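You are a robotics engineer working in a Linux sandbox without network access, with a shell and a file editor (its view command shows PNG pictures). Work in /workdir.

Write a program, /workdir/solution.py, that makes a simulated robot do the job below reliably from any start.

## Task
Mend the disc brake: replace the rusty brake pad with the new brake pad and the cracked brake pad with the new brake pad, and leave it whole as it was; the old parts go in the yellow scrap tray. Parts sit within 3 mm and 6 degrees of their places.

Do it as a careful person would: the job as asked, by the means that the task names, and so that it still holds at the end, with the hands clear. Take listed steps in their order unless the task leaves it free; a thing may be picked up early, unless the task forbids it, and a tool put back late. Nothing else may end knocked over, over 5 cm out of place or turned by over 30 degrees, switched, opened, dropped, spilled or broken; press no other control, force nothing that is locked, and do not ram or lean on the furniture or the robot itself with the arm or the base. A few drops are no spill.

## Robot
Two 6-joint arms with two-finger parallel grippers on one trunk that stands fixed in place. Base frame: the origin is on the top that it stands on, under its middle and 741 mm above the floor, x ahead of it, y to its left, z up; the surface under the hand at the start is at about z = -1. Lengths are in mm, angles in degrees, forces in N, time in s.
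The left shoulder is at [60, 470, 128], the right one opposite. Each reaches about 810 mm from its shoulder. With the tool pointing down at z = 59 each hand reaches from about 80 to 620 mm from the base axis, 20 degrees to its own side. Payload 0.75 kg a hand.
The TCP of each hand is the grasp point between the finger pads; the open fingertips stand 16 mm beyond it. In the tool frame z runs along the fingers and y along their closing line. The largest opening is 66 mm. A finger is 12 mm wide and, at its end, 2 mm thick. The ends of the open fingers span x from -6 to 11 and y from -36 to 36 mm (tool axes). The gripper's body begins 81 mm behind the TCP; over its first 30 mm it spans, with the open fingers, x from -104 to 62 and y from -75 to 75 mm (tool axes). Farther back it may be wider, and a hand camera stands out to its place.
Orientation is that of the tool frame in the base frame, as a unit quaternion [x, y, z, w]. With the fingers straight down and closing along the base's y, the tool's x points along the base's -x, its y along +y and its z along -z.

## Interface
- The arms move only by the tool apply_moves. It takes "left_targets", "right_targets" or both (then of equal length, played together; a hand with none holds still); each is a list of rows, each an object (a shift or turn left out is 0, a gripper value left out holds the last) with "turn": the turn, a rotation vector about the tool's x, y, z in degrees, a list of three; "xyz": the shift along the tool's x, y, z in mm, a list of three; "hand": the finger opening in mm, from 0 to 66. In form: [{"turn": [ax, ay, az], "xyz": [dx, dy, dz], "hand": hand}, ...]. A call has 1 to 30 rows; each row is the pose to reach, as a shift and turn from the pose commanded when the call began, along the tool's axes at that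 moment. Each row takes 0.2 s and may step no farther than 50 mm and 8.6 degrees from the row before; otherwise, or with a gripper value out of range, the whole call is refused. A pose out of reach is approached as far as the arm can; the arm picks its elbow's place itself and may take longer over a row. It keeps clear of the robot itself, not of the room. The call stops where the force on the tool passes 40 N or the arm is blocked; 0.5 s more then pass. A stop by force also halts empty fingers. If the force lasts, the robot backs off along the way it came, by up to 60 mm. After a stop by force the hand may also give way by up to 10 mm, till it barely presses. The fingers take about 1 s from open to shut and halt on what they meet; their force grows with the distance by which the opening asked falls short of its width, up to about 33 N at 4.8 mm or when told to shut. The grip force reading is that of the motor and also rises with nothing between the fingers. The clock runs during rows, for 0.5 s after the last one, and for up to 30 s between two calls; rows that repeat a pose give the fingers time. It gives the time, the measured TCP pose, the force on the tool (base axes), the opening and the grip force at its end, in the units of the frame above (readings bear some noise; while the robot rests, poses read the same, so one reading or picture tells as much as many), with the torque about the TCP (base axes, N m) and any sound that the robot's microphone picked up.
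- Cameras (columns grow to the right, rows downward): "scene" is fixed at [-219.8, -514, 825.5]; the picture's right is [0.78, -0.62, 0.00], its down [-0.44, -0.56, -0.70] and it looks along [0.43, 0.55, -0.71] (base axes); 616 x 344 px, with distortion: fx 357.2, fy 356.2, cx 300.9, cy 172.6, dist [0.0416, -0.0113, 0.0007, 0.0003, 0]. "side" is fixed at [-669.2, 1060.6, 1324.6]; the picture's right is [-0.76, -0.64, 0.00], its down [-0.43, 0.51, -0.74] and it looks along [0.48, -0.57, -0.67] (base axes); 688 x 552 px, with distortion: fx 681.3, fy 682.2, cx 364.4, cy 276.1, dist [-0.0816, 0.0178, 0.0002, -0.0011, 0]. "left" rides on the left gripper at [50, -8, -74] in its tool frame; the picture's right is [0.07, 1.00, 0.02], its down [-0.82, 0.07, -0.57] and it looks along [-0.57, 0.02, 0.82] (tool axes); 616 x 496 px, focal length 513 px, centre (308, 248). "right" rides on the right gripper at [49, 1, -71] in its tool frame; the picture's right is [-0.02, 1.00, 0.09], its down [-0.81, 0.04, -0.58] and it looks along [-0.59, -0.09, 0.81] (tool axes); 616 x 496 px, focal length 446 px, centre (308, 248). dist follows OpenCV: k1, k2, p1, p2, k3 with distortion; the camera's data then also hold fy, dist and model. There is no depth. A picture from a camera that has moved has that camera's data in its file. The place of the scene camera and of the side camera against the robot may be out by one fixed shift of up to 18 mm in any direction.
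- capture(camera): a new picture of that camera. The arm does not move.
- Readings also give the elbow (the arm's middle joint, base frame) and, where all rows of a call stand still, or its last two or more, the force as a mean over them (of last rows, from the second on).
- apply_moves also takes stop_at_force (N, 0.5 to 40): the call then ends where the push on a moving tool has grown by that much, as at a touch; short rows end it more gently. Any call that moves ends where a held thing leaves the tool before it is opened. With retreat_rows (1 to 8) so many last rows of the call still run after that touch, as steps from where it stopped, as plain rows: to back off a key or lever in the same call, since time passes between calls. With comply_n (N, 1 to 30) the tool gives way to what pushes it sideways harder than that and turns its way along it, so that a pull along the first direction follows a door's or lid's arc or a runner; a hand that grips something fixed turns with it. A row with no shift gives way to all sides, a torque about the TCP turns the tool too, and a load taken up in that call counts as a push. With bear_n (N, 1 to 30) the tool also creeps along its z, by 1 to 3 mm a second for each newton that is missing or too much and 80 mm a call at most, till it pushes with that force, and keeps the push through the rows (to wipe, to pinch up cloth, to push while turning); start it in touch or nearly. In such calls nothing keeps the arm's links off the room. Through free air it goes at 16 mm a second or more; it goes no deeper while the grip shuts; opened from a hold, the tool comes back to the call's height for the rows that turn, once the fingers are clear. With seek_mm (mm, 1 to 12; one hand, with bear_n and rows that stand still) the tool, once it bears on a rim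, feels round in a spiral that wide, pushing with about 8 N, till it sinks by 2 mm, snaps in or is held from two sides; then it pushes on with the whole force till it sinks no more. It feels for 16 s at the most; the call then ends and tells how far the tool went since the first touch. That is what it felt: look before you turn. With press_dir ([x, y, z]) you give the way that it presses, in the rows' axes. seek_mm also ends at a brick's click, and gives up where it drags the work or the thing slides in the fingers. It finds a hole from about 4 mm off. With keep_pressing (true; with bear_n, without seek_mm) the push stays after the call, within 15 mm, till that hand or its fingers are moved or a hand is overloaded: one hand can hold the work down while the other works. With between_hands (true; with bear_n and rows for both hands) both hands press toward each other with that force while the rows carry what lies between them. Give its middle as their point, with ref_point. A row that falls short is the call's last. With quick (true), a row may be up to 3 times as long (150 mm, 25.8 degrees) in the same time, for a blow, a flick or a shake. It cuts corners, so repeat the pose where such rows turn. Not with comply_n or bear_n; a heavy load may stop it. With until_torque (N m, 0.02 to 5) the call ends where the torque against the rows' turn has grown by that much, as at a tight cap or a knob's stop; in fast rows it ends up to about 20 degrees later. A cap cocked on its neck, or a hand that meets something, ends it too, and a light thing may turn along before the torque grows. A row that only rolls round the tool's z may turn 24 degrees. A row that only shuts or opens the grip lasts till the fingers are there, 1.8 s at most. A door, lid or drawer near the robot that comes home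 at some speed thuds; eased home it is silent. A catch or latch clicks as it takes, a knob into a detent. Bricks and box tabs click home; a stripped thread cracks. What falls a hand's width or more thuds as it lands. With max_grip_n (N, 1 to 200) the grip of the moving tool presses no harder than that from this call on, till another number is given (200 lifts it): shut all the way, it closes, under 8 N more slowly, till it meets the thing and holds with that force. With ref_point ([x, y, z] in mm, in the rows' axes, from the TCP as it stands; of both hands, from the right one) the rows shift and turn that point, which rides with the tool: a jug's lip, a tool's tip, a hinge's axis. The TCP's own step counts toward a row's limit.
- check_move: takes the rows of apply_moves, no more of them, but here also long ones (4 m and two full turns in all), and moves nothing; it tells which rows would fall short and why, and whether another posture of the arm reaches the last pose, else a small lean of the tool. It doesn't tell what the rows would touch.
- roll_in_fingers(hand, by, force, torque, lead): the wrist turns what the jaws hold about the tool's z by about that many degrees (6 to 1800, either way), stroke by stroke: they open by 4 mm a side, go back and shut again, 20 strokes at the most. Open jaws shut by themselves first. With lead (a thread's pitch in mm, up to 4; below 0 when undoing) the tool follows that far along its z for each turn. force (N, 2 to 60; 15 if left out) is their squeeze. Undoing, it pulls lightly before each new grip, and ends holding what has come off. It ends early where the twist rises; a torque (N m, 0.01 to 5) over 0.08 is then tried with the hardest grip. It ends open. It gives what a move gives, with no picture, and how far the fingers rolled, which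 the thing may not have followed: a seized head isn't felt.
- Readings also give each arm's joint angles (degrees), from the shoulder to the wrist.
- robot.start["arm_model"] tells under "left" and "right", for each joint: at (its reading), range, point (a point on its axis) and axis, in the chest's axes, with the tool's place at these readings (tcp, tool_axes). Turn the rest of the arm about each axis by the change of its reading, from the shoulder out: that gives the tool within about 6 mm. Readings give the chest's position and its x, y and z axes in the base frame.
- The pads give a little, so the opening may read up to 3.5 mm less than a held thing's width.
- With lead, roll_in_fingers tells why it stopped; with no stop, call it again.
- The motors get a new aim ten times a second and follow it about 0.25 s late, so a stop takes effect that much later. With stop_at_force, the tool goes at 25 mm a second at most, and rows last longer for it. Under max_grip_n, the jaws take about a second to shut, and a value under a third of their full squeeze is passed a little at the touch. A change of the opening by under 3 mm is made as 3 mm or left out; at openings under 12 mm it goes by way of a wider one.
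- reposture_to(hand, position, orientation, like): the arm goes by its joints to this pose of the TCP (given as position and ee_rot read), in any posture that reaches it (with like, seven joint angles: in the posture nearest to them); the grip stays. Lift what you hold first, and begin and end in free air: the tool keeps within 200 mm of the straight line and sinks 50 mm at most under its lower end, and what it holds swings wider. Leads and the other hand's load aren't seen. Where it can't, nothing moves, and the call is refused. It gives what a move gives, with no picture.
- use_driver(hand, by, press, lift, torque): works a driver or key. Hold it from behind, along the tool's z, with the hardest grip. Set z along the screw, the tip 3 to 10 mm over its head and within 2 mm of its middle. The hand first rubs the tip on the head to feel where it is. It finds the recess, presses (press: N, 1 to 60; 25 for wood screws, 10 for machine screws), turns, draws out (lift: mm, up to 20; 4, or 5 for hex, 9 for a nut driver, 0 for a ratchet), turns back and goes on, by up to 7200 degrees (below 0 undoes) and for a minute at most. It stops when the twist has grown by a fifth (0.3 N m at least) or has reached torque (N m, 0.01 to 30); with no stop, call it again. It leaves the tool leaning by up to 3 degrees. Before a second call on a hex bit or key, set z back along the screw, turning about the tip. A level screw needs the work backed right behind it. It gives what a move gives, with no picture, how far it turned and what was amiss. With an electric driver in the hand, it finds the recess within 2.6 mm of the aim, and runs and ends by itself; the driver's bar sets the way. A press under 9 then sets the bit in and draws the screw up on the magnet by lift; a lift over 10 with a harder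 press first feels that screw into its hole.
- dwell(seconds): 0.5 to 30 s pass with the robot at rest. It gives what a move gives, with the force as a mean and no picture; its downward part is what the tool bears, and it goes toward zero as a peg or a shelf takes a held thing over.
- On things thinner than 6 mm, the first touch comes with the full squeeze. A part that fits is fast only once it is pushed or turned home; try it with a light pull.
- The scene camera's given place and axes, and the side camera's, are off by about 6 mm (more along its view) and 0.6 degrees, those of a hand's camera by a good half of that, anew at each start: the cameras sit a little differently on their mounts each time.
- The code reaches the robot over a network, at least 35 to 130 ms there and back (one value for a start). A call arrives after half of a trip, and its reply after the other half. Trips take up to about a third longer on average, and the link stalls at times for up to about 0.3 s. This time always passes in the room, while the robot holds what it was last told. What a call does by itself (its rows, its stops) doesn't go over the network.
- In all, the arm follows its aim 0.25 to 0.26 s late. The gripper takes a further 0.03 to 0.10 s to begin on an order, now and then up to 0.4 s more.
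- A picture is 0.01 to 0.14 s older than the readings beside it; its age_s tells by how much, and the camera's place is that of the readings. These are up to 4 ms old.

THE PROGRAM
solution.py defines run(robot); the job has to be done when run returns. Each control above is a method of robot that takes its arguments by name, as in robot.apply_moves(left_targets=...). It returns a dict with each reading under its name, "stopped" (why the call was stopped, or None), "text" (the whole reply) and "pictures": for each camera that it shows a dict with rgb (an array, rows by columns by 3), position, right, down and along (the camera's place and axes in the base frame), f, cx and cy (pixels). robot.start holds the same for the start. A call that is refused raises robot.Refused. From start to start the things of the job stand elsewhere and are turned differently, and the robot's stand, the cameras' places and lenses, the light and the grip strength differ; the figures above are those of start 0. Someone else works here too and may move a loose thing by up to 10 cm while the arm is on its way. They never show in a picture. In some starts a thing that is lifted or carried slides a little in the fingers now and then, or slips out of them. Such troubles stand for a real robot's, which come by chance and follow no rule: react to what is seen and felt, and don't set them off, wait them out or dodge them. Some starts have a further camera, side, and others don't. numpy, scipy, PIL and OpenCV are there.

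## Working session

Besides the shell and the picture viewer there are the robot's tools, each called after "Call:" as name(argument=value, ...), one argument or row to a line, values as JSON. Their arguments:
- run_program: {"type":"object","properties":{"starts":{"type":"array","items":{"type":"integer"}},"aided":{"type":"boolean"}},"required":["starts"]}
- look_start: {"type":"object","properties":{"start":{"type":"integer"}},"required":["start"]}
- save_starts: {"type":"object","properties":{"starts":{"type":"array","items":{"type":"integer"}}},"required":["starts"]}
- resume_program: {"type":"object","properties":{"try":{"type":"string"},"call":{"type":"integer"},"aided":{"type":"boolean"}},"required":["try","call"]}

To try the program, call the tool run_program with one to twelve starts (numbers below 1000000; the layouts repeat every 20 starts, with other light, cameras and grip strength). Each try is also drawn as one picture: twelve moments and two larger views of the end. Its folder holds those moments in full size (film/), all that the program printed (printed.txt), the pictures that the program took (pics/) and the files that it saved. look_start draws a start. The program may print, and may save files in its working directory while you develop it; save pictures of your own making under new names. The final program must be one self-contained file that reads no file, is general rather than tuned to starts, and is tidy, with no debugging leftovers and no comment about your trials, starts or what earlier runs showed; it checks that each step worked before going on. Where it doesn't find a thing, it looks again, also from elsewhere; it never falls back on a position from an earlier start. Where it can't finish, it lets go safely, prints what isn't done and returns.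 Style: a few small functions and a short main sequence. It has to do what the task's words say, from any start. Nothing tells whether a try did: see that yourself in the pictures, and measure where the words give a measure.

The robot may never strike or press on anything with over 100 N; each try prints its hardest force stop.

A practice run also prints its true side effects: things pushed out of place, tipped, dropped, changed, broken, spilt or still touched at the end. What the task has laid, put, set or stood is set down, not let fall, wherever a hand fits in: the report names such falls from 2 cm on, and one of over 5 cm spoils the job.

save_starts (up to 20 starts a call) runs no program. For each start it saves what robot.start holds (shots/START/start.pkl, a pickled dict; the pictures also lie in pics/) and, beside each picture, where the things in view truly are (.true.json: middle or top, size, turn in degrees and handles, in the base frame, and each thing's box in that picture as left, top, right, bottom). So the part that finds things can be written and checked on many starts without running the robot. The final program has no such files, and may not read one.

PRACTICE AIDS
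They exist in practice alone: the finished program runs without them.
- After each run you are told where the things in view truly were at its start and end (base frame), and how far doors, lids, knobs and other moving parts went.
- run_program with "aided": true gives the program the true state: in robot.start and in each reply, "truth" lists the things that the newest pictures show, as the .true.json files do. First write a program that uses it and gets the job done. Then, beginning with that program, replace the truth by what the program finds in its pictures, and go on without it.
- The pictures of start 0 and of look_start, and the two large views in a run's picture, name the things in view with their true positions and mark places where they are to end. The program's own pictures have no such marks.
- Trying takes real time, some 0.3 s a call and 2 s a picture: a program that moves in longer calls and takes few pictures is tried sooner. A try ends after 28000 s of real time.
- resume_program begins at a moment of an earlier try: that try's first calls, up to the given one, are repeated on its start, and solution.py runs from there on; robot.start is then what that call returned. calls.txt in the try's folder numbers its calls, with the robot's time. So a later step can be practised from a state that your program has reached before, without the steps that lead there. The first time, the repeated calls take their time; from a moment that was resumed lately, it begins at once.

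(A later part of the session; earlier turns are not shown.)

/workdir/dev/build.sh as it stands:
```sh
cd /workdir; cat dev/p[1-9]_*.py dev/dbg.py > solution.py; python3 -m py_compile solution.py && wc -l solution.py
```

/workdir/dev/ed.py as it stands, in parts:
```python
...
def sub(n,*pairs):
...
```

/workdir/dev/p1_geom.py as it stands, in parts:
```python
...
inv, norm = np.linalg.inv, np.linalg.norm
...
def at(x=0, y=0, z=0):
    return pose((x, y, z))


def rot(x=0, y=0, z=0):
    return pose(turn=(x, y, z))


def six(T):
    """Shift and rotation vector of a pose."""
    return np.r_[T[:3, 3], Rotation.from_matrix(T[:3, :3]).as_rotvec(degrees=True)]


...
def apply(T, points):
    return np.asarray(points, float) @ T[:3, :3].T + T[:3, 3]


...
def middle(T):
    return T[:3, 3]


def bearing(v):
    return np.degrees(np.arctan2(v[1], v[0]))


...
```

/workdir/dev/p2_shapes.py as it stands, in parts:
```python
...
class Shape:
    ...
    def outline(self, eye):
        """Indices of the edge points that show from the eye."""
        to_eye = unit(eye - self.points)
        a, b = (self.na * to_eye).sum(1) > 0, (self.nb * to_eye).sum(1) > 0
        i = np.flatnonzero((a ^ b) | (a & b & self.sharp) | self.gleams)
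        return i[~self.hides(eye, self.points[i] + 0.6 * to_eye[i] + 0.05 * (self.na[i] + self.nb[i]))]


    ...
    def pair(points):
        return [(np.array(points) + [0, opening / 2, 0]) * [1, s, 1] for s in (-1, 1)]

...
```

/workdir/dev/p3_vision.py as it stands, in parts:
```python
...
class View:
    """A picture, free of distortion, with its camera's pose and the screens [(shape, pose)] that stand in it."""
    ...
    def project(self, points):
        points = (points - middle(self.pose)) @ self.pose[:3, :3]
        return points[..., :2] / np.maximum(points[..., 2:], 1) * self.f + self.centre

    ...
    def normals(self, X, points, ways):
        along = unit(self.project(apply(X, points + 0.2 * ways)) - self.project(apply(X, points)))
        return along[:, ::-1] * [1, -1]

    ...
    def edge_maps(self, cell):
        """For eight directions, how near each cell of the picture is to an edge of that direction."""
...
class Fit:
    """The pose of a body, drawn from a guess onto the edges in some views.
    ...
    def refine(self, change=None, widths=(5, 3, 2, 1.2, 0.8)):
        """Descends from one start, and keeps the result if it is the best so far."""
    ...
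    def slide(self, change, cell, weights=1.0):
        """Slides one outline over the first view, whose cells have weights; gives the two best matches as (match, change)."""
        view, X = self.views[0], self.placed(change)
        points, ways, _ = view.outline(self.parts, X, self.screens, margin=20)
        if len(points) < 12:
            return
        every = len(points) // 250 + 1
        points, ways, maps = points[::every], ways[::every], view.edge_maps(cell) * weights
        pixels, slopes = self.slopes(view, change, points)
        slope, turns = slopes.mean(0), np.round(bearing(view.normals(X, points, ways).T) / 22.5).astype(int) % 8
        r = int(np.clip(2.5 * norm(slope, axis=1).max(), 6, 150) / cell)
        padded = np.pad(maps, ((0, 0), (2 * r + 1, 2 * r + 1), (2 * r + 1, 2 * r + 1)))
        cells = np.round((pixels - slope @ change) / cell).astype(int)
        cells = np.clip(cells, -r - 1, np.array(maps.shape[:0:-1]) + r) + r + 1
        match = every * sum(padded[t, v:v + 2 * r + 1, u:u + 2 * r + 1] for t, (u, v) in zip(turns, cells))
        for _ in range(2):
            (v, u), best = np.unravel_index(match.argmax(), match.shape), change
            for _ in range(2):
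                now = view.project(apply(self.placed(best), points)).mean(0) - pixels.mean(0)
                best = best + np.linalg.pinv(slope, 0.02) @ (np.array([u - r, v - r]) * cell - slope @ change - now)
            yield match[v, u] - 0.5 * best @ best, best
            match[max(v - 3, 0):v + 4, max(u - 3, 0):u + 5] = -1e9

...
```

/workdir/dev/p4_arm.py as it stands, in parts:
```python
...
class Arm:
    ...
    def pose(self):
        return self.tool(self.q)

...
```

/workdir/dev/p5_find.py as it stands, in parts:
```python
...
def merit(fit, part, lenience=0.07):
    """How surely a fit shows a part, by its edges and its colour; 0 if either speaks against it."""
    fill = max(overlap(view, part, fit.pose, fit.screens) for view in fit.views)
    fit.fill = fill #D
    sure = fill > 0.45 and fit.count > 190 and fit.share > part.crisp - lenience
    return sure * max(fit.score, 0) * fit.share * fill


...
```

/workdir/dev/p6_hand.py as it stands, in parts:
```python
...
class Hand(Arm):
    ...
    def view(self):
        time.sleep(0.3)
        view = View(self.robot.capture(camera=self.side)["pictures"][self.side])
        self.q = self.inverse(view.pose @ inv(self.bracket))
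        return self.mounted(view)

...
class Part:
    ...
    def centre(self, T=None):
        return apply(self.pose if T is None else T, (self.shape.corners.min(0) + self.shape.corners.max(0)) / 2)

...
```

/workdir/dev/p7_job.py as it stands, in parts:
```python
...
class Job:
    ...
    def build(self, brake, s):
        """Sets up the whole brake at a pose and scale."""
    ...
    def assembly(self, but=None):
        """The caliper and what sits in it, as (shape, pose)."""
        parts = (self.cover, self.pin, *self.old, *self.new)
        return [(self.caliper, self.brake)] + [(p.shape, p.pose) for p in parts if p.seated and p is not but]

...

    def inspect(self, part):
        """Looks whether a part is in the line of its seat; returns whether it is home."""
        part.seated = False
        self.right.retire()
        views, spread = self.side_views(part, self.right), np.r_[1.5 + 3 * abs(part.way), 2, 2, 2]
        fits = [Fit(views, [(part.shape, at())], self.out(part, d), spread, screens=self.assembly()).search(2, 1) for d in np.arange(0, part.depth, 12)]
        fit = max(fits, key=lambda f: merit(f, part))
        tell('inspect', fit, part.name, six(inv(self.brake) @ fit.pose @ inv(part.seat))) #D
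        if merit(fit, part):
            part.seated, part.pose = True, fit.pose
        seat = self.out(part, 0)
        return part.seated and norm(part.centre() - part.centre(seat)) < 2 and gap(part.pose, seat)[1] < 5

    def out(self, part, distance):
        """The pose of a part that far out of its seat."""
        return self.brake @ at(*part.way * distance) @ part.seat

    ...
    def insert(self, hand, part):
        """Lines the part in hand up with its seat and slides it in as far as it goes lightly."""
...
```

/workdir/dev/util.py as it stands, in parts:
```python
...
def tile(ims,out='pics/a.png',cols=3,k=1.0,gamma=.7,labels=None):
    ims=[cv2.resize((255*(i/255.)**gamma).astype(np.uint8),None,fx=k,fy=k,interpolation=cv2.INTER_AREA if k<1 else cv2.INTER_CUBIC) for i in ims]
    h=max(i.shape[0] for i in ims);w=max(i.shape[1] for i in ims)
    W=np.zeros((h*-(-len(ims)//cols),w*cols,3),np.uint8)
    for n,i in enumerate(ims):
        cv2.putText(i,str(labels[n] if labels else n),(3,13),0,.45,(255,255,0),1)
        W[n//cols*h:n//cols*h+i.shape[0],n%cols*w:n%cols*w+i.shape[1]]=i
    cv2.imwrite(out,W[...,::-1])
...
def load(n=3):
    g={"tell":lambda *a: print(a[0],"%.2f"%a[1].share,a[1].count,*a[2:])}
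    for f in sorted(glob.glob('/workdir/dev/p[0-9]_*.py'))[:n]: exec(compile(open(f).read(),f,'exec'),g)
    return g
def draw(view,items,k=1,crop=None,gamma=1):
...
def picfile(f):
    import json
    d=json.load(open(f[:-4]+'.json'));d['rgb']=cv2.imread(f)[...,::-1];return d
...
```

```bash
cd /workdir; cat dev/dbg.py dev/inject.py dev/ibuild.sh dev/ed.py dev/util.py; cat /tmp/e.py; cat /tmp/t.py; cat dev/brief.sh
```

```text
import pickle, traceback
np.set_printoptions(precision=1, suppress=True, linewidth=250, legacy='1.25')
LOG, FITS = [], []
class Spy:
    def __init__(s, robot): s.r = robot; s.start = robot.start; s.Refused = robot.Refused; s.n = 0; s.last = robot.start
    def __getattr__(s, name):
        def call(**kw):
            r = getattr(s.r, name)(**kw); s.n += 1
            if 'time_s' in r: s.last = r
            e = {k: v for k, v in r.items() if k not in ('pictures', 'text')}
            extra = {k: v for k, v in e.items() if v and not k.startswith(('left', 'right', 'chest', 'time', 'truth', 'taken', 'stops so'))}
            if extra: print('  !! call', s.n, (e.get('stopped') or '')[:90], e.get('heard') or '', [k for k in extra if not k.startswith(('stopped', 'heard'))] or '')
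            if name == 'apply_moves' and 'short' in r['text']: print('  !! call', s.n, r['text'][:400].replace('\n', ' | '))
            LOG.append(dict(n=s.n, name=name, kw=kw, r=e, text=r.get('text')))
            return r
        return call
def tell(what, fit, *more):
    print(SPY.n, what, fit.change * fit.spread, 'share %.2f' % fit.share, fit.count, 'fill %.2f' % fit.fill if hasattr(fit, 'fill') else '', *more)
    for v in fit.views:
        P, *_ = v.outline(fit.parts, fit.pose, fit.screens)
        FITS.append(dict(n=getattr(v, 'n', 0), at=SPY.n, what=what, px=v.project(apply(fit.pose, P)).astype(np.float32), share=fit.share, X=fit.pose, cam=v.pose))
_search, _view = Fit.search, Hand.view
def _s(*a, **k):
    fit = _search(*a, **k); name = traceback.extract_stack(limit=2)[0].name
    if name not in ('recognise', '<genexpr>', '<listcomp>', 'inspect', '__init__'): tell(name, fit)
    return fit
Fit.search = _s
def _v(self):
    v = _view(self); v.n = SPY.n; return v
Hand.view = _v
def run(robot):
    global SPY
    SPY = Spy(robot); t = time.process_time()
    try: main(SPY)
    except Exception: print(traceback.format_exc())
    print('END calls', SPY.n, 'time', SPY.last['time_s'], 'cpu', round(time.process_time() - t))
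    pickle.dump((LOG, FITS), open('log.pkl', 'wb'))
    print(' ' * 3000)
# test aid: lets parts go during a carry, to exercise the recovery
PLAN = {}
_send = Hand.send
def _inject(self, path, hand=None):
    if self.load and self.load.name in PLAN:
        pts = np.array([middle(self.pose)] + [middle(self.tool(q - self.lag.mean(0))) for q in path]); d = np.cumsum(norm(np.diff(pts, axis=0), axis=1))
        if len(path) > 2 and not self.load.seated:
            if d[-1] > PLAN[self.load.name]:
                cut = int(np.searchsorted(d, PLAN.pop(self.load.name))) + 1
                path = list(path)[:cut]; path += [path[-1] + RNG.normal(size=6) * (.7, .7, .7, 2, 2, 3)] * 2; plain = self.robot.apply_moves; wide = min(self.opening + 16, 66)
                def patched(**kw):
                    for r in kw[self.side + '_targets'][-3:]: r['hand'] = wide
                    return plain(**kw)
                self.robot.apply_moves = patched
                Arm.send(self, path); del self.robot.apply_moves
                path = [path[-1]]; Arm.send(self, path * 5, 0)
                print('  !! call', self.robot.n, 'INJECTED', self.load.name, middle(self.pose).round())
            else: PLAN[self.load.name] -= d[-1]
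    return _send(self, path, hand)
Hand.send = _inject
_persist = Job.persist
def _p(self, step, hand, part):
    global RNG
    if 'RNG' not in globals(): RNG = np.random.default_rng(int(self.robot.start['pictures']['left']['rgb'].sum()) + SALT)
    PLAN.clear()
    if any(w in step.__name__ + ' ' + part.name for w in DROPS): PLAN[part.name] = RNG.uniform(*SPAN)
    print('  !! call', self.robot.n, '==', step.__name__, part.name)
    _persist(self, step, hand, part)
    if step.__name__ + ' ' + part.name == LAST: raise Trouble('TEST OVER')
Job.persist = _p
cd /workdir; bash dev/build.sh; cat dev/inject.py >> solution.py; echo "SALT, SPAN, DROPS, LAST = $1" >> solution.py; date
import glob
def sub(n,*pairs):
    f=glob.glob(f'/workdir/dev/p{n}_*.py')[0] if isinstance(n,int) else '/workdir/dev/'+n
    t=open(f).read()
    for a,b in zip(pairs[::2],pairs[1::2]):
        if '…' in a:
            x,y=a.split('…');assert t.count(x)==1,(t.count(x),x);i=t.index(x);j=t.index(y,i+len(x)) if y else len(t);t=t[:i]+b+t[j:]
        else:
            assert a in t,a;t=t.replace(a,b)
    open(f,'w').write(t)
import numpy as np,cv2,pickle
np.set_printoptions(precision=2,suppress=True,linewidth=170)
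def tile(ims,out='pics/a.png',cols=3,k=1.0,gamma=.7,labels=None):
    ims=[cv2.resize((255*(i/255.)**gamma).astype(np.uint8),None,fx=k,fy=k,interpolation=cv2.INTER_AREA if k<1 else cv2.INTER_CUBIC) for i in ims]
    h=max(i.shape[0] for i in ims);w=max(i.shape[1] for i in ims)
    W=np.zeros((h*-(-len(ims)//cols),w*cols,3),np.uint8)
    for n,i in enumerate(ims):
        cv2.putText(i,str(labels[n] if labels else n),(3,13),0,.45,(255,255,0),1)
        W[n//cols*h:n//cols*h+i.shape[0],n%cols*w:n%cols*w+i.shape[1]]=i
    cv2.imwrite(out,W[...,::-1])
import glob,os
def load(n=3):
    g={"tell":lambda *a: print(a[0],"%.2f"%a[1].share,a[1].count,*a[2:])}
    for f in sorted(glob.glob('/workdir/dev/p[0-9]_*.py'))[:n]: exec(compile(open(f).read(),f,'exec'),g)
    return g
def draw(view,items,k=1,crop=None,gamma=1):
    im=(255*(view.rgb/255.)**gamma).astype(np.uint8)
    im=cv2.resize(im,None,fx=k,fy=k,interpolation=cv2.INTER_CUBIC)
    for n,(parts,X,scr) in enumerate(items):
        P,*_=view.outline(parts,X,scr)
        for u,v in (view.project(P@X[:3,:3].T+X[:3,3])+.5)*k-.5:
            cv2.circle(im,(int(round(u)),int(round(v))),0 if k<1.9 else 1,[(0,255,0),(0,255,255),(255,255,0),(255,0,255)][n%4],-1)
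    if crop: im=im[int(crop[1]*k):int(crop[3]*k),int(crop[0]*k):int(crop[2]*k)]
    return im
def mk(p,R):
    T=np.eye(4);T[:3,:3]=R;T[:3,3]=p;return T
def picfile(f):
    import json
    d=json.load(open(f[:-4]+'.json'));d['rgb']=cv2.imread(f)[...,::-1];return d
def bundle(g,items,keys,widths=(5,4,3,2,1.5,1,1,.8),prior=2.0):
    """items: (fit, builder). adjusts g['D'][keys] and the fits."""
    D=g['D'];ap=g['apply'];cache={}
    for width in widths:
        H=np.eye(len(keys))/prior**2;b=np.zeros(len(keys));back=[];cache={}
        for f,build in items:
            if build not in cache:
                base=build();ds=[]
                for k in keys:
                    D[k]+=.01;ds.append([(ap(T,s.corners)-ap(T0,s0.corners))/.01 for (s,T),(s0,T0) in zip(build(),base)]);D[k]-=.01
                cache[build]=base,ds
            f.parts,ds=cache[build];v=f.views[0];X=f.pose
            P,W=v.outline(f.parts,X,f.screens);ids=v.ids
            if len(P)<10: back.append(None);continue
            n=v.normals(X,P,W);px,sl=f.slopes(v,f.change,P);A=np.einsum('nc,nck->nk',n,sl)
            C=np.zeros((len(P),len(keys)))
            for kk in range(len(keys)):
                dP=np.zeros_like(P)
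                for m,(s,T) in enumerate(f.parts):
                    sel=ids[:,0]==m;ijt=s.ijt[ids[sel,1]];d=ds[kk][m]
                    dP[sel]=d[ijt[:,0].astype(int)]*(1-ijt[:,2:])+d[ijt[:,1].astype(int)]*ijt[:,2:]
                C[:,kk]=((v.project(ap(X,P+.01*dP))-px)*n).sum(1)/.01
            where,clear=v.crossings(px,n,int(3*width+2));pull=clear*np.exp(-.5*(where/width)**2)
            w=pull.max(1)/(1+width**2);r=(pull*where).sum(1)/(pull.sum(1)+1e-9)
            AA=A.T@(A*w[:,None])+np.eye(6);AC=A.T@(C*w[:,None]);Ar=A.T@(w*r)-f.change
            H+=C.T@(C*w[:,None])-AC.T@np.linalg.solve(AA,AC);b+=C.T@(w*r)-AC.T@np.linalg.solve(AA,Ar);back.append((AA,AC,Ar))
            f.share=(pull.max(1)>.2).mean()
        d=np.linalg.solve(H,b)
        for k,x in zip(keys,d):D[k]+=x
        for (f,_),bk in zip(items,back):
            if bk: f.change=f.change+np.linalg.solve(bk[0],bk[2]-bk[1]@d)
    print(', '.join(f'{k}={D[k]:.2f}(±{s:.2f})' for k,s in zip(keys,np.sqrt(np.diag(np.linalg.inv(H))))))
def setD(D,keys):
    import re
    t=open('/workdir/dev/p2_shapes.py').read();a=t.index('D = dict(');b=t.index('\n\n',a);blk=t[a:b]
    for k in keys: blk=re.sub(r'(?<![a-z0-9])'+k+r'=[-0-9.]+',f'{k}={D[k]:.2f}',blk)
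    open('/workdir/dev/p2_shapes.py','w').write(t[:a]+blk+t[b:])
def rundir(a):
    r,_,s=a.partition('.');return glob.glob(f'/workdir/runs/{int(r):03d}_start{s or "*"}')[0]
def picfiles(d,L):
    return dict(zip([e['n'] for e in L if e['name']=='capture'],sorted((f for f in glob.glob(d+'/pics/*.png') if '/000_' not in f),key=lambda f:int(f.split('/')[-1].split('_')[0]))))
from ed import sub
sub(3,'''        return self.maps[cell]
''','''        return self.maps[cell]

    def matches(self, maps, cell, pixels, normals, r):
        """How well an outline matches edge maps when it is shifted by up to r cells each way."""
        every = len(pixels) // 250 + 1
        turns = np.round(bearing(normals[::every].T) / 22.5).astype(int) % 8
        padded = np.pad(maps, ((0, 0), (2 * r + 1, 2 * r + 1), (2 * r + 1, 2 * r + 1)))
        cells = np.clip(np.round(pixels[::every] / cell).astype(int), -r - 1, np.array(maps.shape[:0:-1]) + r) + r + 1
        return every * sum(padded[t, v:v + 2 * r + 1, u:u + 2 * r + 1] for t, (u, v) in zip(turns, cells))
''')
import sys,re,time;sys.path.insert(0,'dev')
from util import *
g=load(7);globals().update({k:v for k,v in g.items() if not k.startswith('__')})
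cases=[]
for d in sorted(glob.glob('runs/02[456]*')):
    L,F=pickle.load(open(d+'/log.pkl','rb'));P=picfiles(d,L);t=open(d+'/printed.txt').read()
    m=re.search(r'brake \[(.*?)\] s ([0-9.]+)',t);brake=unsix(np.array(m[1].split(),float));s=float(m[2]);last=None
    for m in re.finditer(r'^(\d+) inspect .*?fill [0-9.]+ ([a-z ]+) \[',t,re.M):
        n,name=int(m[1]),m[2];fs=[f for f in F if f['at']==n and f['what']=='inspect']
        tn=name if name.startswith('pad') else name.split()[0]+' brake pad'
        tr=[x for f in fs for x in (L[f['n']-1]['r'].get('truth') or [])]
        if not cases: print(tr[:1])
        pos=[x.get('middle') for x in tr if x['name']==tn and x['middle'][2]>100]
        key=(name,str(pos[:1]))
        if key==last: continue
        last=key
        cases.append(dict(d=d,n=n,name=name,brake=brake,s=s,views=[(P[f['n']],f['cam']) for f in fs],pos=pos[:1],
           others=sorted({(x['name'],tuple(x['middle'])) for x in tr if 'pad' in x['name'] and x['name']!=tn and x['middle'][2]>100})))
        print(len(cases)-1,d[5:],n,name,[apply(inv(brake),p).round() for p in pos[:1]])
pickle.dump(cases,open('/tmp/cases.pkl','wb'))
# brief.sh run[.start]: only what is out of the ordinary
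bash /workdir/dev/log.sh $1 'Setback|!! [cg]|Trouble|Error|Not done|END' | grep -v -E '!! call [0-9]+ (pop|snap) *$' | sed 's/stopped in row . //; s/; the comman[a-z ]*//; s/time_s.*/SHORT/' | cut -c1-130 | awk '{if(/^runs/){n=0; printf "\n%s: ", substr($0,6)} else if(++n<44) printf "%s| ", $0}'; echo
```

```bash
cd /workdir; bash dev/build.sh; sed -i "s/x.get('middle')/x['centre']/g; s/x\['middle'\]/x['centre']/g" /tmp/t.py; sed -i "s/for x in (L\[f\['n'\]-1\]\['r'\].get('truth') or \[\])\]/for x in (L[f['n']-1]['r'].get('truth') or []) if 'centre' in x]/" /tmp/t.py; python3 /tmp/t.py | cut -c1-250
```

```text
1234 solution.py
[{'name': 'new brake pad', 'centre': [118.0, -339.0, 47.0], 'size': [52.0, 13.0, 92.0], 'yaw': -105.0, 'tilt': 0, 'foot_top_z': [1.0, 93.0]}]
0 024_start22 73 pad cover []
1 024_start22 153 pad pin []
2 024_start22 199 rusty pad []
3 024_start22 338 cracked pad [array([11., 15., 11.])]
4 024_start22 398 new rear pad []
5 024_start22 597 new front pad []
6 024_start22 824 pad pin []
7 024_start22 885 pad cover []
8 024_start25 73 pad cover []
9 024_start25 163 pad pin []
10 024_start25 212 rusty pad []
11 024_start25 353 cracked pad []
12 024_start25 475 new rear pad []
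13 024_start25 614 new front pad []
14 024_start25 717 pad pin []
15 024_start25 784 pad cover []
16 024_start28 79 pad cover []
17 024_start28 155 pad pin []
18 024_start28 204 rusty pad []
19 024_start28 336 cracked pad []
20 024_start28 591 new rear pad []
21 024_start28 771 new rear pad [array([16.,  3.,  5.])]
22 024_start28 806 new front pad [array([16.,  3.,  5.])]
23 024_start28 978 new front pad [array([-10.,   1.,   5.])]
24 024_start28 991 pad pin []
25 024_start28 1117 pad cover []
26 024_start31 79 pad cover [array([ 6.,  1., 17.])]
27 024_start31 205 pad pin []
28 024_start31 256 rusty pad []
29 024_start31 381 cracked pad [array([ 19., -20.,  12.])]
30 024_start31 509 new rear pad []
31 024_start31 618 new front pad []
32 024_start31 952 pad pin []
33 024_start31 1012 pad cover []
34 025_start20 76 pad cover []
35 025_start23 80 pad cover [array([-12.,   4.,  17.])]
36 025_start23 209 pad pin []
37 025_start24 77 pad cover []
38 025_start27 80 pad cover []
39 025_start29 78 pad cover [array([-6., -4., 30.])]
40 025_start29 212 pad pin []
41 025_start33 81 pad cover [array([-1., -4., 16.])]
42 025_start33 215 pad pin []
43 026_start23 78 pad cover [array([-12.,   4.,  17.])]
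44 026_start23 127 pad cover []
45 026_start23 256 pad pin []
46 026_start23 361 rusty pad []
47 026_start24 81 pad cover [array([ 4.,  0., 17.])]
48 026_start24 219 pad pin []
49 026_start24 314 rusty pad [array([-10.,  16.,  29.])]
50 026_start27 80 pad cover []
51 026_start27 208 pad pin []
52 026_start27 456 rusty pad []
53 026_start29 78 pad cover [array([-6.,  2., 18.])]
54 026_start29 188 pad pin [array([-30.,   1.,   9.])]
55 026_start29 236 pad pin []
56 026_start29 338 rusty pad [array([-34.,   3.,  28.])]
57 026_start29 362 rusty pad [array([-33.,   3.,  28.])]
58 026_start29 407 rusty pad [array([-35.,   8.,  30.])]
59 026_start33 80 pad cover [array([-1., -4., 17.])]
60 026_start33 213 pad pin []
61 026_start33 307 rusty pad []
62 026_start34 80 pad cover [array([-4.,  2., 16.])]
63 026_start34 135 pad cover []
64 026_start34 300 pad pin []
65 026_start34 403 rusty pad [array([ 7.,  1., 40.])]
66 026_start34 440 rusty pad [array([ 7.,  1., 39.])]
```

```bash
cd /workdir; cat > /tmp/v.py <<'E'
import sys;sys.path.insert(0,'dev')
from util import *
C=pickle.load(open('/tmp/cases.pkl','rb'))
ids=[3,29,39,49,54,56,58,65]
ims=[picfile(f)['rgb'][60:420,110:510] for i in ids for f,_ in C[i]['views']]
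tile(ims,cols=4,k=.85,labels=[f"{i} {C[i]['name']}" for i in ids for _ in C[i]['views']])
E
python3 /tmp/v.py
```

```text
(no output)
```

View /workdir/pics/a.png

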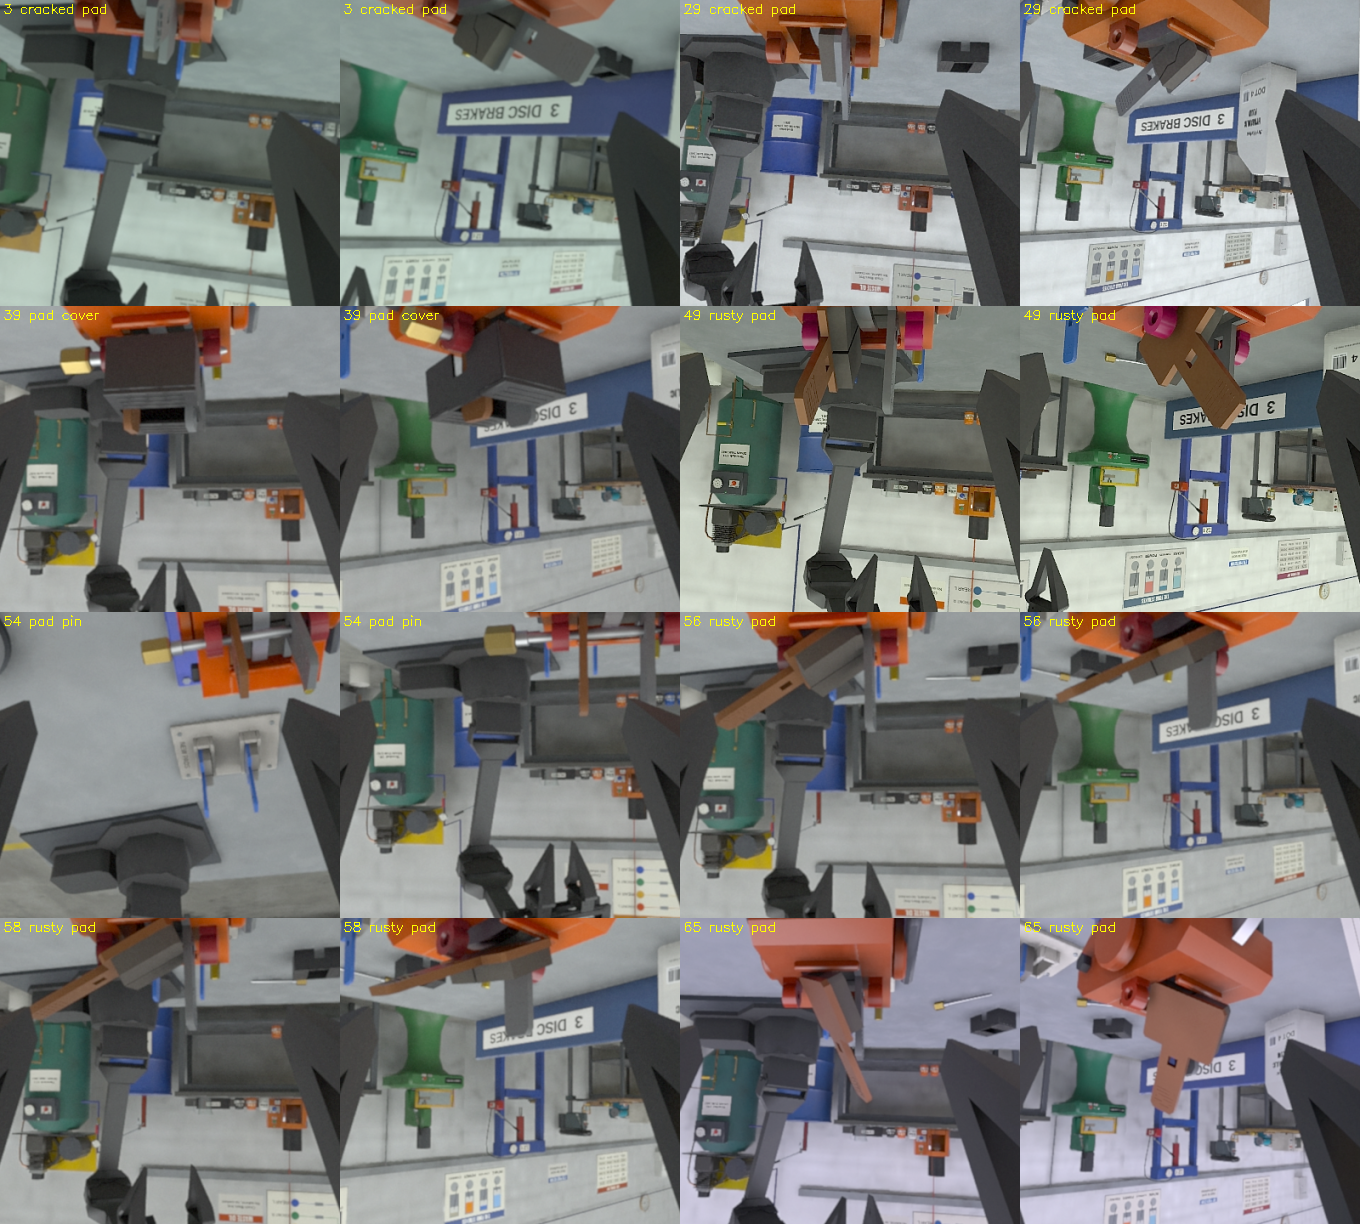

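```bash
cd /workdir/dev; cat > /tmp/e.py <<'E'
from ed import sub
sub(3,'''        return self.maps[cell]
''','''        return self.maps[cell]

    def matches(self, X, points, ways, cell, r, weights=1.0, shift=0):
        """How well an outline at X, less a shift in pixels, meets the edges when slid by up to r cells each way."""
        every = len(points) // 250 + 1
        points, ways, maps = points[::every], ways[::every], self.edge_maps(cell) * weights
        turns = np.round(bearing(self.normals(X, points, ways).T) / 22.5).astype(int) % 8
        cells = np.round((self.project(apply(X, points)) - shift) / cell).astype(int)
        cells = np.clip(cells, -r - 1, np.array(maps.shape[:0:-1]) + r) + r + 1
        padded, n = np.pad(maps, ((0,), (2 * r + 1,), (2 * r + 1,))), 2 * r + 1
        return every * sum((padded[t, v:v + n, u:u + n] for t, (u, v) in zip(turns, cells)), np.zeros((n, n), np.float32))
''','''        every = len(points) // 250 + 1
        points, ways, maps = points[::every], ways[::every], view.edge_maps(cell) * weights
        pixels, slopes = self.slopes…        for _ in range(2):
            (v, u)''','''        pixels, slopes = self.slopes(view, change, points)
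        slope = slopes.mean(0)
        r = int(np.clip(2.5 * norm(slope, axis=1).max(), 6, 150) / cell)
        match = view.matches(X, points, ways, cell, r, weights, slope @ change)
''')
sub(7,'''    def inspect(self, part):''','''    def askew(self, part, views, cell=4, r=32):
        """Likely fits of a part that lies or sticks on the brake, turned any way."""
        body, top, found = [(part.shape, at())], self.brake @ at(z=25), []
        shifts = np.mgrid[-44:45:2, -36:37:2, -24:25:2].reshape(3, -1).T
        cells = [np.clip((view.project(middle(top) + shifts) - view.project(middle(top))) / cell + r, 0, 2 * r).round().astype(int).T for view in views]
        for turn in np.random.default_rng(0).normal(size=(1500, 3)) * (40, 35, 20):
            X = top @ rot(*turn) @ part.seat @ at(*-part.centre(at()))
            match = sum(view.matches(X, *view.outline(body, X)[:2], cell, r)[v, u] for view, (u, v) in zip(views, cells))
            found.append((match.max(), at(*shifts[match.argmax()]) @ X))
        return [Fit(views, body, X, (4, 4, 4, 8, 8, 8), screens=self.assembly()).refine(widths=(7, 5, 5, 3, 3, 2, 1.2, 0.8))
                for _, X in sorted(found, key=lambda pair: -pair[0])[:40]]

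    def inspect(self, part):''')
E
PYTHONPATH=. python3 /tmp/e.py; cd ..; cat > /tmp/t2.py <<'E'
import sys,re,time;sys.path.insert(0,'dev')
from util import *
g=load(7);globals().update({k:v for k,v in g.items() if not k.startswith('__')})
C=pickle.load(open('/tmp/cases.pkl','rb'));ims=[];labs=[]
ids=eval(sys.argv[1])
for i in ids:
    c=C[i];job=Job.__new__(Job);job.build(c['brake'],c['s'])
    order=[job.cover,job.pin,*job.old,*job.new];part=[p for p in order if p.name==c['name']][0]
    late=c['name'] in('pad pin','pad cover') and c['n']>600
    k=order.index(part) if not late else (6 if part is job.pin else 7)
    for j,p in enumerate(order):
        p.seated=(j>k and j<4) or (4<=j<k);p.pose=job.out(p,0)
    if k==7: job.pin.seated=True
    part.seated=False;views=[]
    for f,cam in c['views']:
        v=View(picfile(f));v.pose=cam;views.append(v)
    t=time.time();fits=job.askew(part,views);ms=[merit(f,part,0) for f in fits];b=int(np.argmax(ms)) if max(ms) else int(np.argmax([f.score for f in fits]));f=fits[b]
    print(i,c['name'],'true',[apply(inv(job.brake),p).round() for p in c['pos']],'rank',b,'merit %.0f share %.2f n %d fill %.2f'%(ms[b],f.share,f.count,f.fill),apply(inv(job.brake),part.centre(f.pose)).round(),six(inv(job.brake)@f.pose@inv(part.seat))[3:].round(),'%.0fs'%(time.time()-t),flush=True)
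    ims+=[draw(v,[(f.parts,f.pose,f.screens)])[20:300,110:510] for v in views];labs+=[i,i]
tile(ims,cols=4,k=.85,labels=labs,out=sys.argv[2])
E
export OMP_NUM_THREADS=1 OPENBLAS_NUM_THREADS=1; python3 /tmp/t2.py "[3,29,39,49,54]" pics/a.png & python3 /tmp/t2.py "[56,58,65,35,23]" pics/b.png; wait
```

```text
3 cracked pad true [array([11., 15., 11.])] rank 6 merit 160 share 0.66 n 734 fill 0.99 [18. 16. 11.] [-62.   2.  -5.] 8s
56 rusty pad true [array([-34.,   3.,  28.])] rank 9 merit 236 share 0.77 n 890 fill 0.91 [-30.   2.  29.] [ -1. -58.  -1.] 9s
29 cracked pad true [array([ 19., -20.,  12.])] rank 24 merit 131 share 0.58 n 1101 fill 0.78 [ 34. -23.  43.] [-20. -81. -40.] 8s
58 rusty pad true [array([-35.,   8.,  30.])] rank 0 merit 237 share 0.70 n 1096 fill 0.91 [-32.   8.  30.] [  7. -64.  -8.] 9s
39 pad cover true [array([-6., -4., 30.])] rank 27 merit 169 share 0.77 n 686 fill 0.90 [-1. -6. 30.] [-7. -0.  0.] 7s
65 rusty pad true [array([ 7.,  1., 40.])] rank 0 merit 240 share 0.66 n 1040 fill 0.95 [10. -0. 41.] [ 33.  29. -21.] 9s
49 rusty pad true [array([-10.,  16.,  29.])] rank 22 merit 370 share 0.87 n 886 fill 0.96 [-13.  16.  31.] [-42.  -0.   1.] 9s
35 pad cover true [array([-12.,   4.,  17.])] rank 34 merit 0 share 0.74 n 621 fill 0.88 [-0.  0. 17.] [-0. -0.  0.] 7s
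54 pad pin true [array([-30.,   1.,   9.])] rank 0 merit 130 share 0.60 n 811 fill 0.85 [-24.  -1.  10.] [-37.  -0.   1.] 9s
23 new front pad true [array([-10.,   1.,   5.])] rank 39 merit 0 share 0.41 n 841 fill 0.53 [ 14. -21.  44.] [ 14.   0. -17.] 8s
```

View /workdir/pics/a.png

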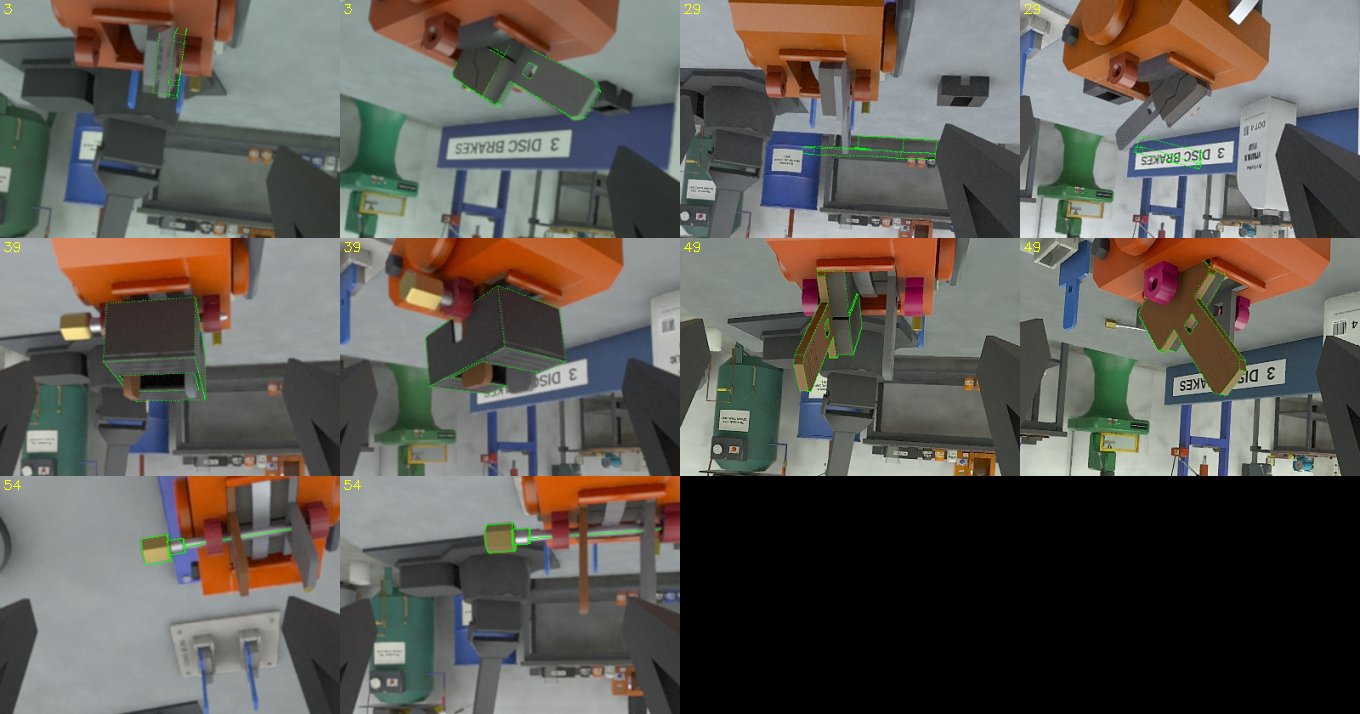

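View /workdir/pics/b.png

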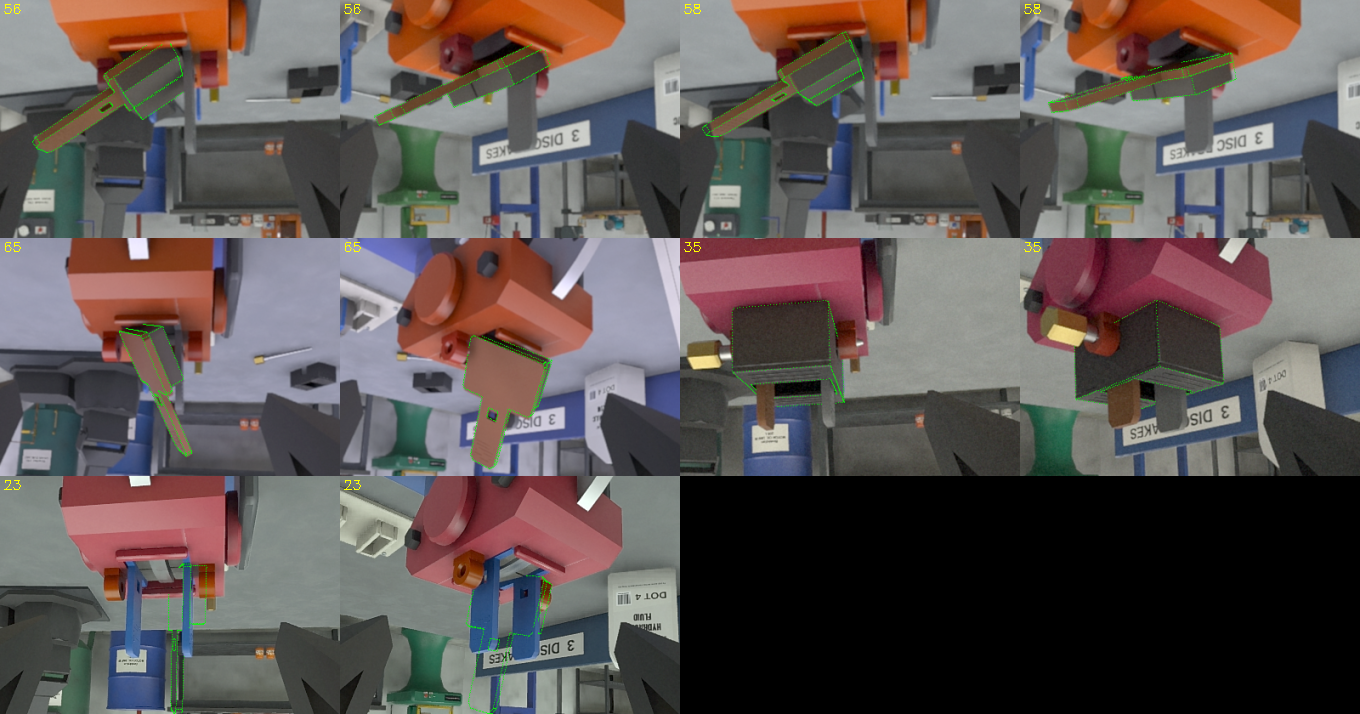

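```bash
cd /workdir/dev; cat > /tmp/e.py <<'E'
from ed import sub
sub(7,'''    def askew(self, part, views…    def inspect(self''','''    def askew(self, part, views, cell=4, r=32):
        """Fits, borne out by each of the views, of a part that lies or sticks on the brake, turned any way."""
        body, top, screens, found = [(part.shape, at())], self.brake @ at(z=25), self.assembly(), []
        shifts = np.mgrid[-44:45:2, -36:37:2, -24:25:2].reshape(3, -1).T
        cells = [(view.project(middle(top) + shifts) - view.project(middle(top))) / cell + r for view in views]
        cells = np.clip(cells, 0, 2 * r).round().astype(int)
        for turn in np.random.default_rng(0).normal(size=(1500, 3)) * (40, 35, 20):
            X = top @ rot(*turn) @ part.seat @ at(*-part.centre(at()))
            match = np.min([view.matches(X, *view.outline(body, X)[:2], cell, r)[c[:, 1], c[:, 0]] for view, c in zip(views, cells)], axis=0)
            found.append((match.max(), at(*shifts[match.argmax()]) @ X))
        for _, X in sorted(found, key=lambda pair: -pair[0])[:60]:
            fit = Fit(views, body, X, (4, 4, 4, 8, 8, 8), screens=screens).refine(widths=(7, 5, 5, 3, 3, 2, 1.2, 0.8))
            if all(merit(Fit([view], body, fit.pose, [0.3] * 6, screens=screens).refine(widths=(1.2, 0.8)), part) for view in views):
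                yield fit

''')
E
PYTHONPATH=. python3 /tmp/e.py; cd ..; sed -i 's/fits=job.askew(part,views);ms=/fits=list(job.askew(part,views))\n    if not fits: print(i,c["name"],len(c["pos"]),"none %.0fs"%(time.time()-t),flush=True);continue\n    ms=/; s/^tile(/if ims: tile(/' /tmp/t2.py
export OMP_NUM_THREADS=1 OPENBLAS_NUM_THREADS=1; python3 /tmp/t2.py "[3,29,39,49,0,2,4,5,7,8,10,11,12,13,15,16,18,19,20]" pics/a.png > /tmp/o1 & python3 /tmp/t2.py "[56,58,65,22,25,28,30,31,33,34,37,38,44,46,50,52,61,63,1,6]" pics/b.png > /tmp/o2; wait; cat /tmp/o1 /tmp/o2
```

```text
3 cracked pad true [array([11., 15., 11.])] rank 1 merit 215 share 0.78 n 683 fill 0.97 [11. 22. 14.] [-61.  -1.  -1.] 9s
29 cracked pad true [array([ 19., -20.,  12.])] rank 2 merit 256 share 0.77 n 825 fill 0.95 [ 12. -22.  14.] [61. -1.  2.] 9s
39 pad cover true [array([-6., -4., 30.])] rank 4 merit 169 share 0.77 n 686 fill 0.90 [-1. -6. 30.] [-7. -0.  0.] 9s
49 rusty pad true [array([-10.,  16.,  29.])] rank 2 merit 366 share 0.86 n 878 fill 0.96 [-13.  16.  31.] [-42.  -0.   1.] 11s
0 pad cover 0 none 8s
2 rusty pad 0 none 10s
4 new rear pad 0 none 10s
5 new front pad 0 none 10s
7 pad cover 0 none 8s
8 pad cover 0 none 8s
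10 rusty pad 0 none 10s
11 cracked pad 0 none 10s
12 new rear pad 0 none 10s
13 new front pad 0 none 10s
15 pad cover 0 none 8s
16 pad cover 0 none 8s
18 rusty pad 0 none 10s
19 cracked pad 0 none 9s
20 new rear pad 0 none 10s
56 rusty pad true [array([-34.,   3.,  28.])] rank 0 merit 235 share 0.77 n 892 fill 0.91 [-30.   2.  29.] [ -1. -58.  -1.] 12s
58 rusty pad true [array([-35.,   8.,  30.])] rank 1 merit 236 share 0.70 n 1101 fill 0.91 [-32.   8.  30.] [  7. -64.  -8.] 12s
65 rusty pad true [array([ 7.,  1., 40.])] rank 0 merit 240 share 0.66 n 1040 fill 0.95 [10. -0. 41.] [ 33.  29. -21.] 10s
22 new front pad 1 none 10s
25 pad cover 0 none 8s
28 rusty pad 0 none 10s
30 new rear pad 0 none 10s
31 new front pad 0 none 10s
33 pad cover 0 none 8s
34 pad cover 0 none 8s
37 pad cover 0 none 8s
38 pad cover 0 none 8s
44 pad cover 0 none 8s
46 rusty pad 0 none 10s
50 pad cover 0 none 8s
52 rusty pad true [] rank 0 merit 365 share 0.87 n 849 fill 0.96 [-12.  16.  28.] [-47.   1.   2.] 11s
61 rusty pad 0 none 10s
63 pad cover 0 none 7s
1 pad pin 0 none 10s
6 pad pin 0 none 10s
```

```bash
cd /workdir; ls old old/v5; grep -n -B3 -A8 "has moved" old/v5/p7_job.py; grep -h -E "confirm|close" runs/026_start27/printed.txt | cut -c1-200 | head -30
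```

```text
old:
p1_geom.py
p2_shapes.py
p3_vision.py
p4_arm.py
util.py
v3
v4
v5

old/v5:
p1_geom.py
p2_shapes.py
p3_vision.py
p4_arm.py
p5_find.py
p6_hand.py
p7_job.py
221-            fit = Fit([hand.view()], [(part.shape, at())], part.pose, (3, 3, 0.3, 1, 1, 2)).search(4, 2)
222-            print('  close', merit(fit, part), fit.fill) #D
223-            if fit.share < part.crisp - 0.18:
224:                raise Trouble(f"the {part.name} has moved")
225-            part.pose = fit.pose
226-        goal = part.pose @ grip
227-        hand.go(at(z=7) @ goal, 0.9, 12, [middle(goal) + 30 * UP], loose=UP)
228-        hand.shove(-UP, 7, 2, 4, at(z=7) @ goal)
229-        hand.fingers(0)
230-        print('grasp', part.name, twin, choice, round(rates.max()), 'off', six(inv(goal) @ hand.pose), 'opening', hand.opening, round(width, 1)) #D
231-        if not -3.3 < hand.opening - width < 1.8:
232-            raise Trouble(f"the {part.name} was missed")
96 confirm [-3.1 -3.6  7.  -1.2 -0.2 -0.4] share 0.74 713 
96 confirm [-0.1  0.6 -0.3 -0.1  0.4  0.1] share 0.83 323 fill 0.99 133 [472.3  49.5  17. ] [ 0. -0.  1.]
102 look_closer [-0.  -1.6  1.6  0.1  0.3 -0.1] share 0.71 522 
102 look_closer [-0.  -0.4  0.1  0.2  0.1  0. ] share 0.57 199 
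  close 0.0 0.988795518207283 [472.1  48.1  18.3]
216 confirm [ 0.6  1.2 -4.6 -2.3 -5.9  0.2] share 0.72 813 
216 confirm [ 0.1  0.1 -0.  -0.1 -0.3  0.3] share 0.71 407 fill 0.85 101 [135.  -54.7   4. ] [-0.1 -0.6  0.8]
221 look_closer [ 0.3 -0.4  1.   6.1 -2.3 -2.3] share 0.50 654 
221 look_closer [ 0.4 -1.1 -0.  -0.1 -0.   1.2] share 0.28 251 
  close 0.0 0.8038542766631468 [136.2 -56.1   8.3]
240 confirm [ 0.1  0.3 -3.4 -1.9 -1.3  0.1] share 0.74 823 
240 confirm [ 0.  -0.4 -0.1 -0.5 -0.2 -0.2] share 0.76 415 fill 0.83 119 [134.9 -55.4   4.3] [-0.  -0.5  0.9]
244 look_closer [ 0.6  0.2 -1.  -4.   3.  -1.9] share 0.64 653 
244 look_closer [ 0.6  0.3 -0.  -0.3 -0.1  0.9] share 0.47 243 
  close 14.670747666597872 0.8396860986547086 [136.8 -55.5   0.4]
271 confirm [ 0.3  1.3 -3.7 -2.6 -5.7  0.1] share 0.72 820 
271 confirm [ 0.   0.1 -0.  -0.3 -0.2  0.3] share 0.71 409 fill 0.84 101 [134.9 -54.6   3.7] [-0.1 -0.6  0.8]
273 look_closer [ 1.3 -0.8  0.6  7.5 -6.3 -1.6] share 0.51 794 
273 look_closer [ 0.1  0.5 -0.3  0.7 -0.2  0.2] share 0.44 392 
  close 0.0 0.8659950317416505 [136.9 -54.9   8.6]
301 confirm [ 0.2  0.4 -3.8 -1.2 -6.5  0.1] share 0.70 827 
301 confirm [-0.  -0.8 -0.  -1.1  0.3 -0.3] share 0.75 415 fill 0.83 114 [134.9 -55.1   3.8] [-0.  -0.6  0.8]
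303 look_closer [ 1.1  0.2 -2.3 -3.8  1.1 -1.9] share 0.73 646 
303 look_closer [ 0.3  2.1 -0.1 -0.2 -0.4  0.2] share 0.67 245 
  close 30.412726388088807 0.8760107816711591 [137.4 -53.8  -1.5]
333 confirm [ 0.3  1.  -3.9 -2.5 -3.8  0.2] share 0.72 812 
333 confirm [ 0.  -0.  -0.  -0.6 -0.2  0.3] share 0.74 410 fill 0.85 109 [134.8 -54.6   3.7] [-0.1 -0.5  0.8]
337 look_closer [ 1.3 -0.7  0.5  7.8 -4.  -1.1] share 0.44 798 
337 look_closer [ 0.   0.5 -0.3  0.9 -0.3  0.1] share 0.40 394 
  close 0.0 0.8540350877192983 [136.6 -54.9   8.5]
```

```bash
cd /workdir; python3 - <<'E'
import json,glob
for s in range(8):
    for f in sorted(glob.glob(f'shots/{s}/pics/*scene.true.json')):
        d=json.load(open(f));d=d if isinstance(d,list) else d.get('things',d)
        print(s,[(x['name'][:9],x.get('foot_top_z')) for x in d if any(k in x['name'] for k in('new','rack','tray'))])
E
```

```text
0 [('new brake', [7.0, 101.0]), ('new brake', [7.0, 101.0]), ('cracked b', [94.0, 189.0]), ('yellow sc', None), ('scrap tra', [-1.0, 33.0])]
1 [('new brake', [0.0, 92.0]), ('new brake', [0.0, 92.0]), ('cracked b', [85.0, 177.0]), ('yellow sc', None), ('scrap tra', [-7.0, 29.0])]
2 [('new brake', [1.0, 93.0]), ('new brake', [1.0, 93.0]), ('cracked b', [87.0, 179.0]), ('yellow sc', None), ('scrap tra', [-6.0, 27.0])]
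3 [('new brake', [-1.0, 94.0]), ('new brake', [-1.0, 94.0]), ('cracked b', [87.0, 183.0]), ('yellow sc', None), ('scrap tra', [-9.0, 28.0])]
4 [('new brake', [-1.0, 94.0]), ('new brake', [-1.0, 94.0]), ('cracked b', [87.0, 183.0]), ('yellow sc', None), ('scrap tra', [-9.0, 25.0])]
5 [('new brake', [4.0, 100.0]), ('new brake', [4.0, 100.0]), ('cracked b', [93.0, 189.0]), ('yellow sc', None), ('scrap tra', [-3.0, 31.0])]
6 [('new brake', [4.0, 96.0]), ('new brake', [4.0, 96.0]), ('cracked b', [90.0, 183.0]), ('yellow sc', None), ('scrap tra', [-4.0, 31.0])]
7 [('new brake', [7.0, 102.0]), ('new brake', [7.0, 102.0]), ('cracked b', [95.0, 190.0]), ('yellow sc', None), ('scrap tra', [-1.0, 32.0])]
```

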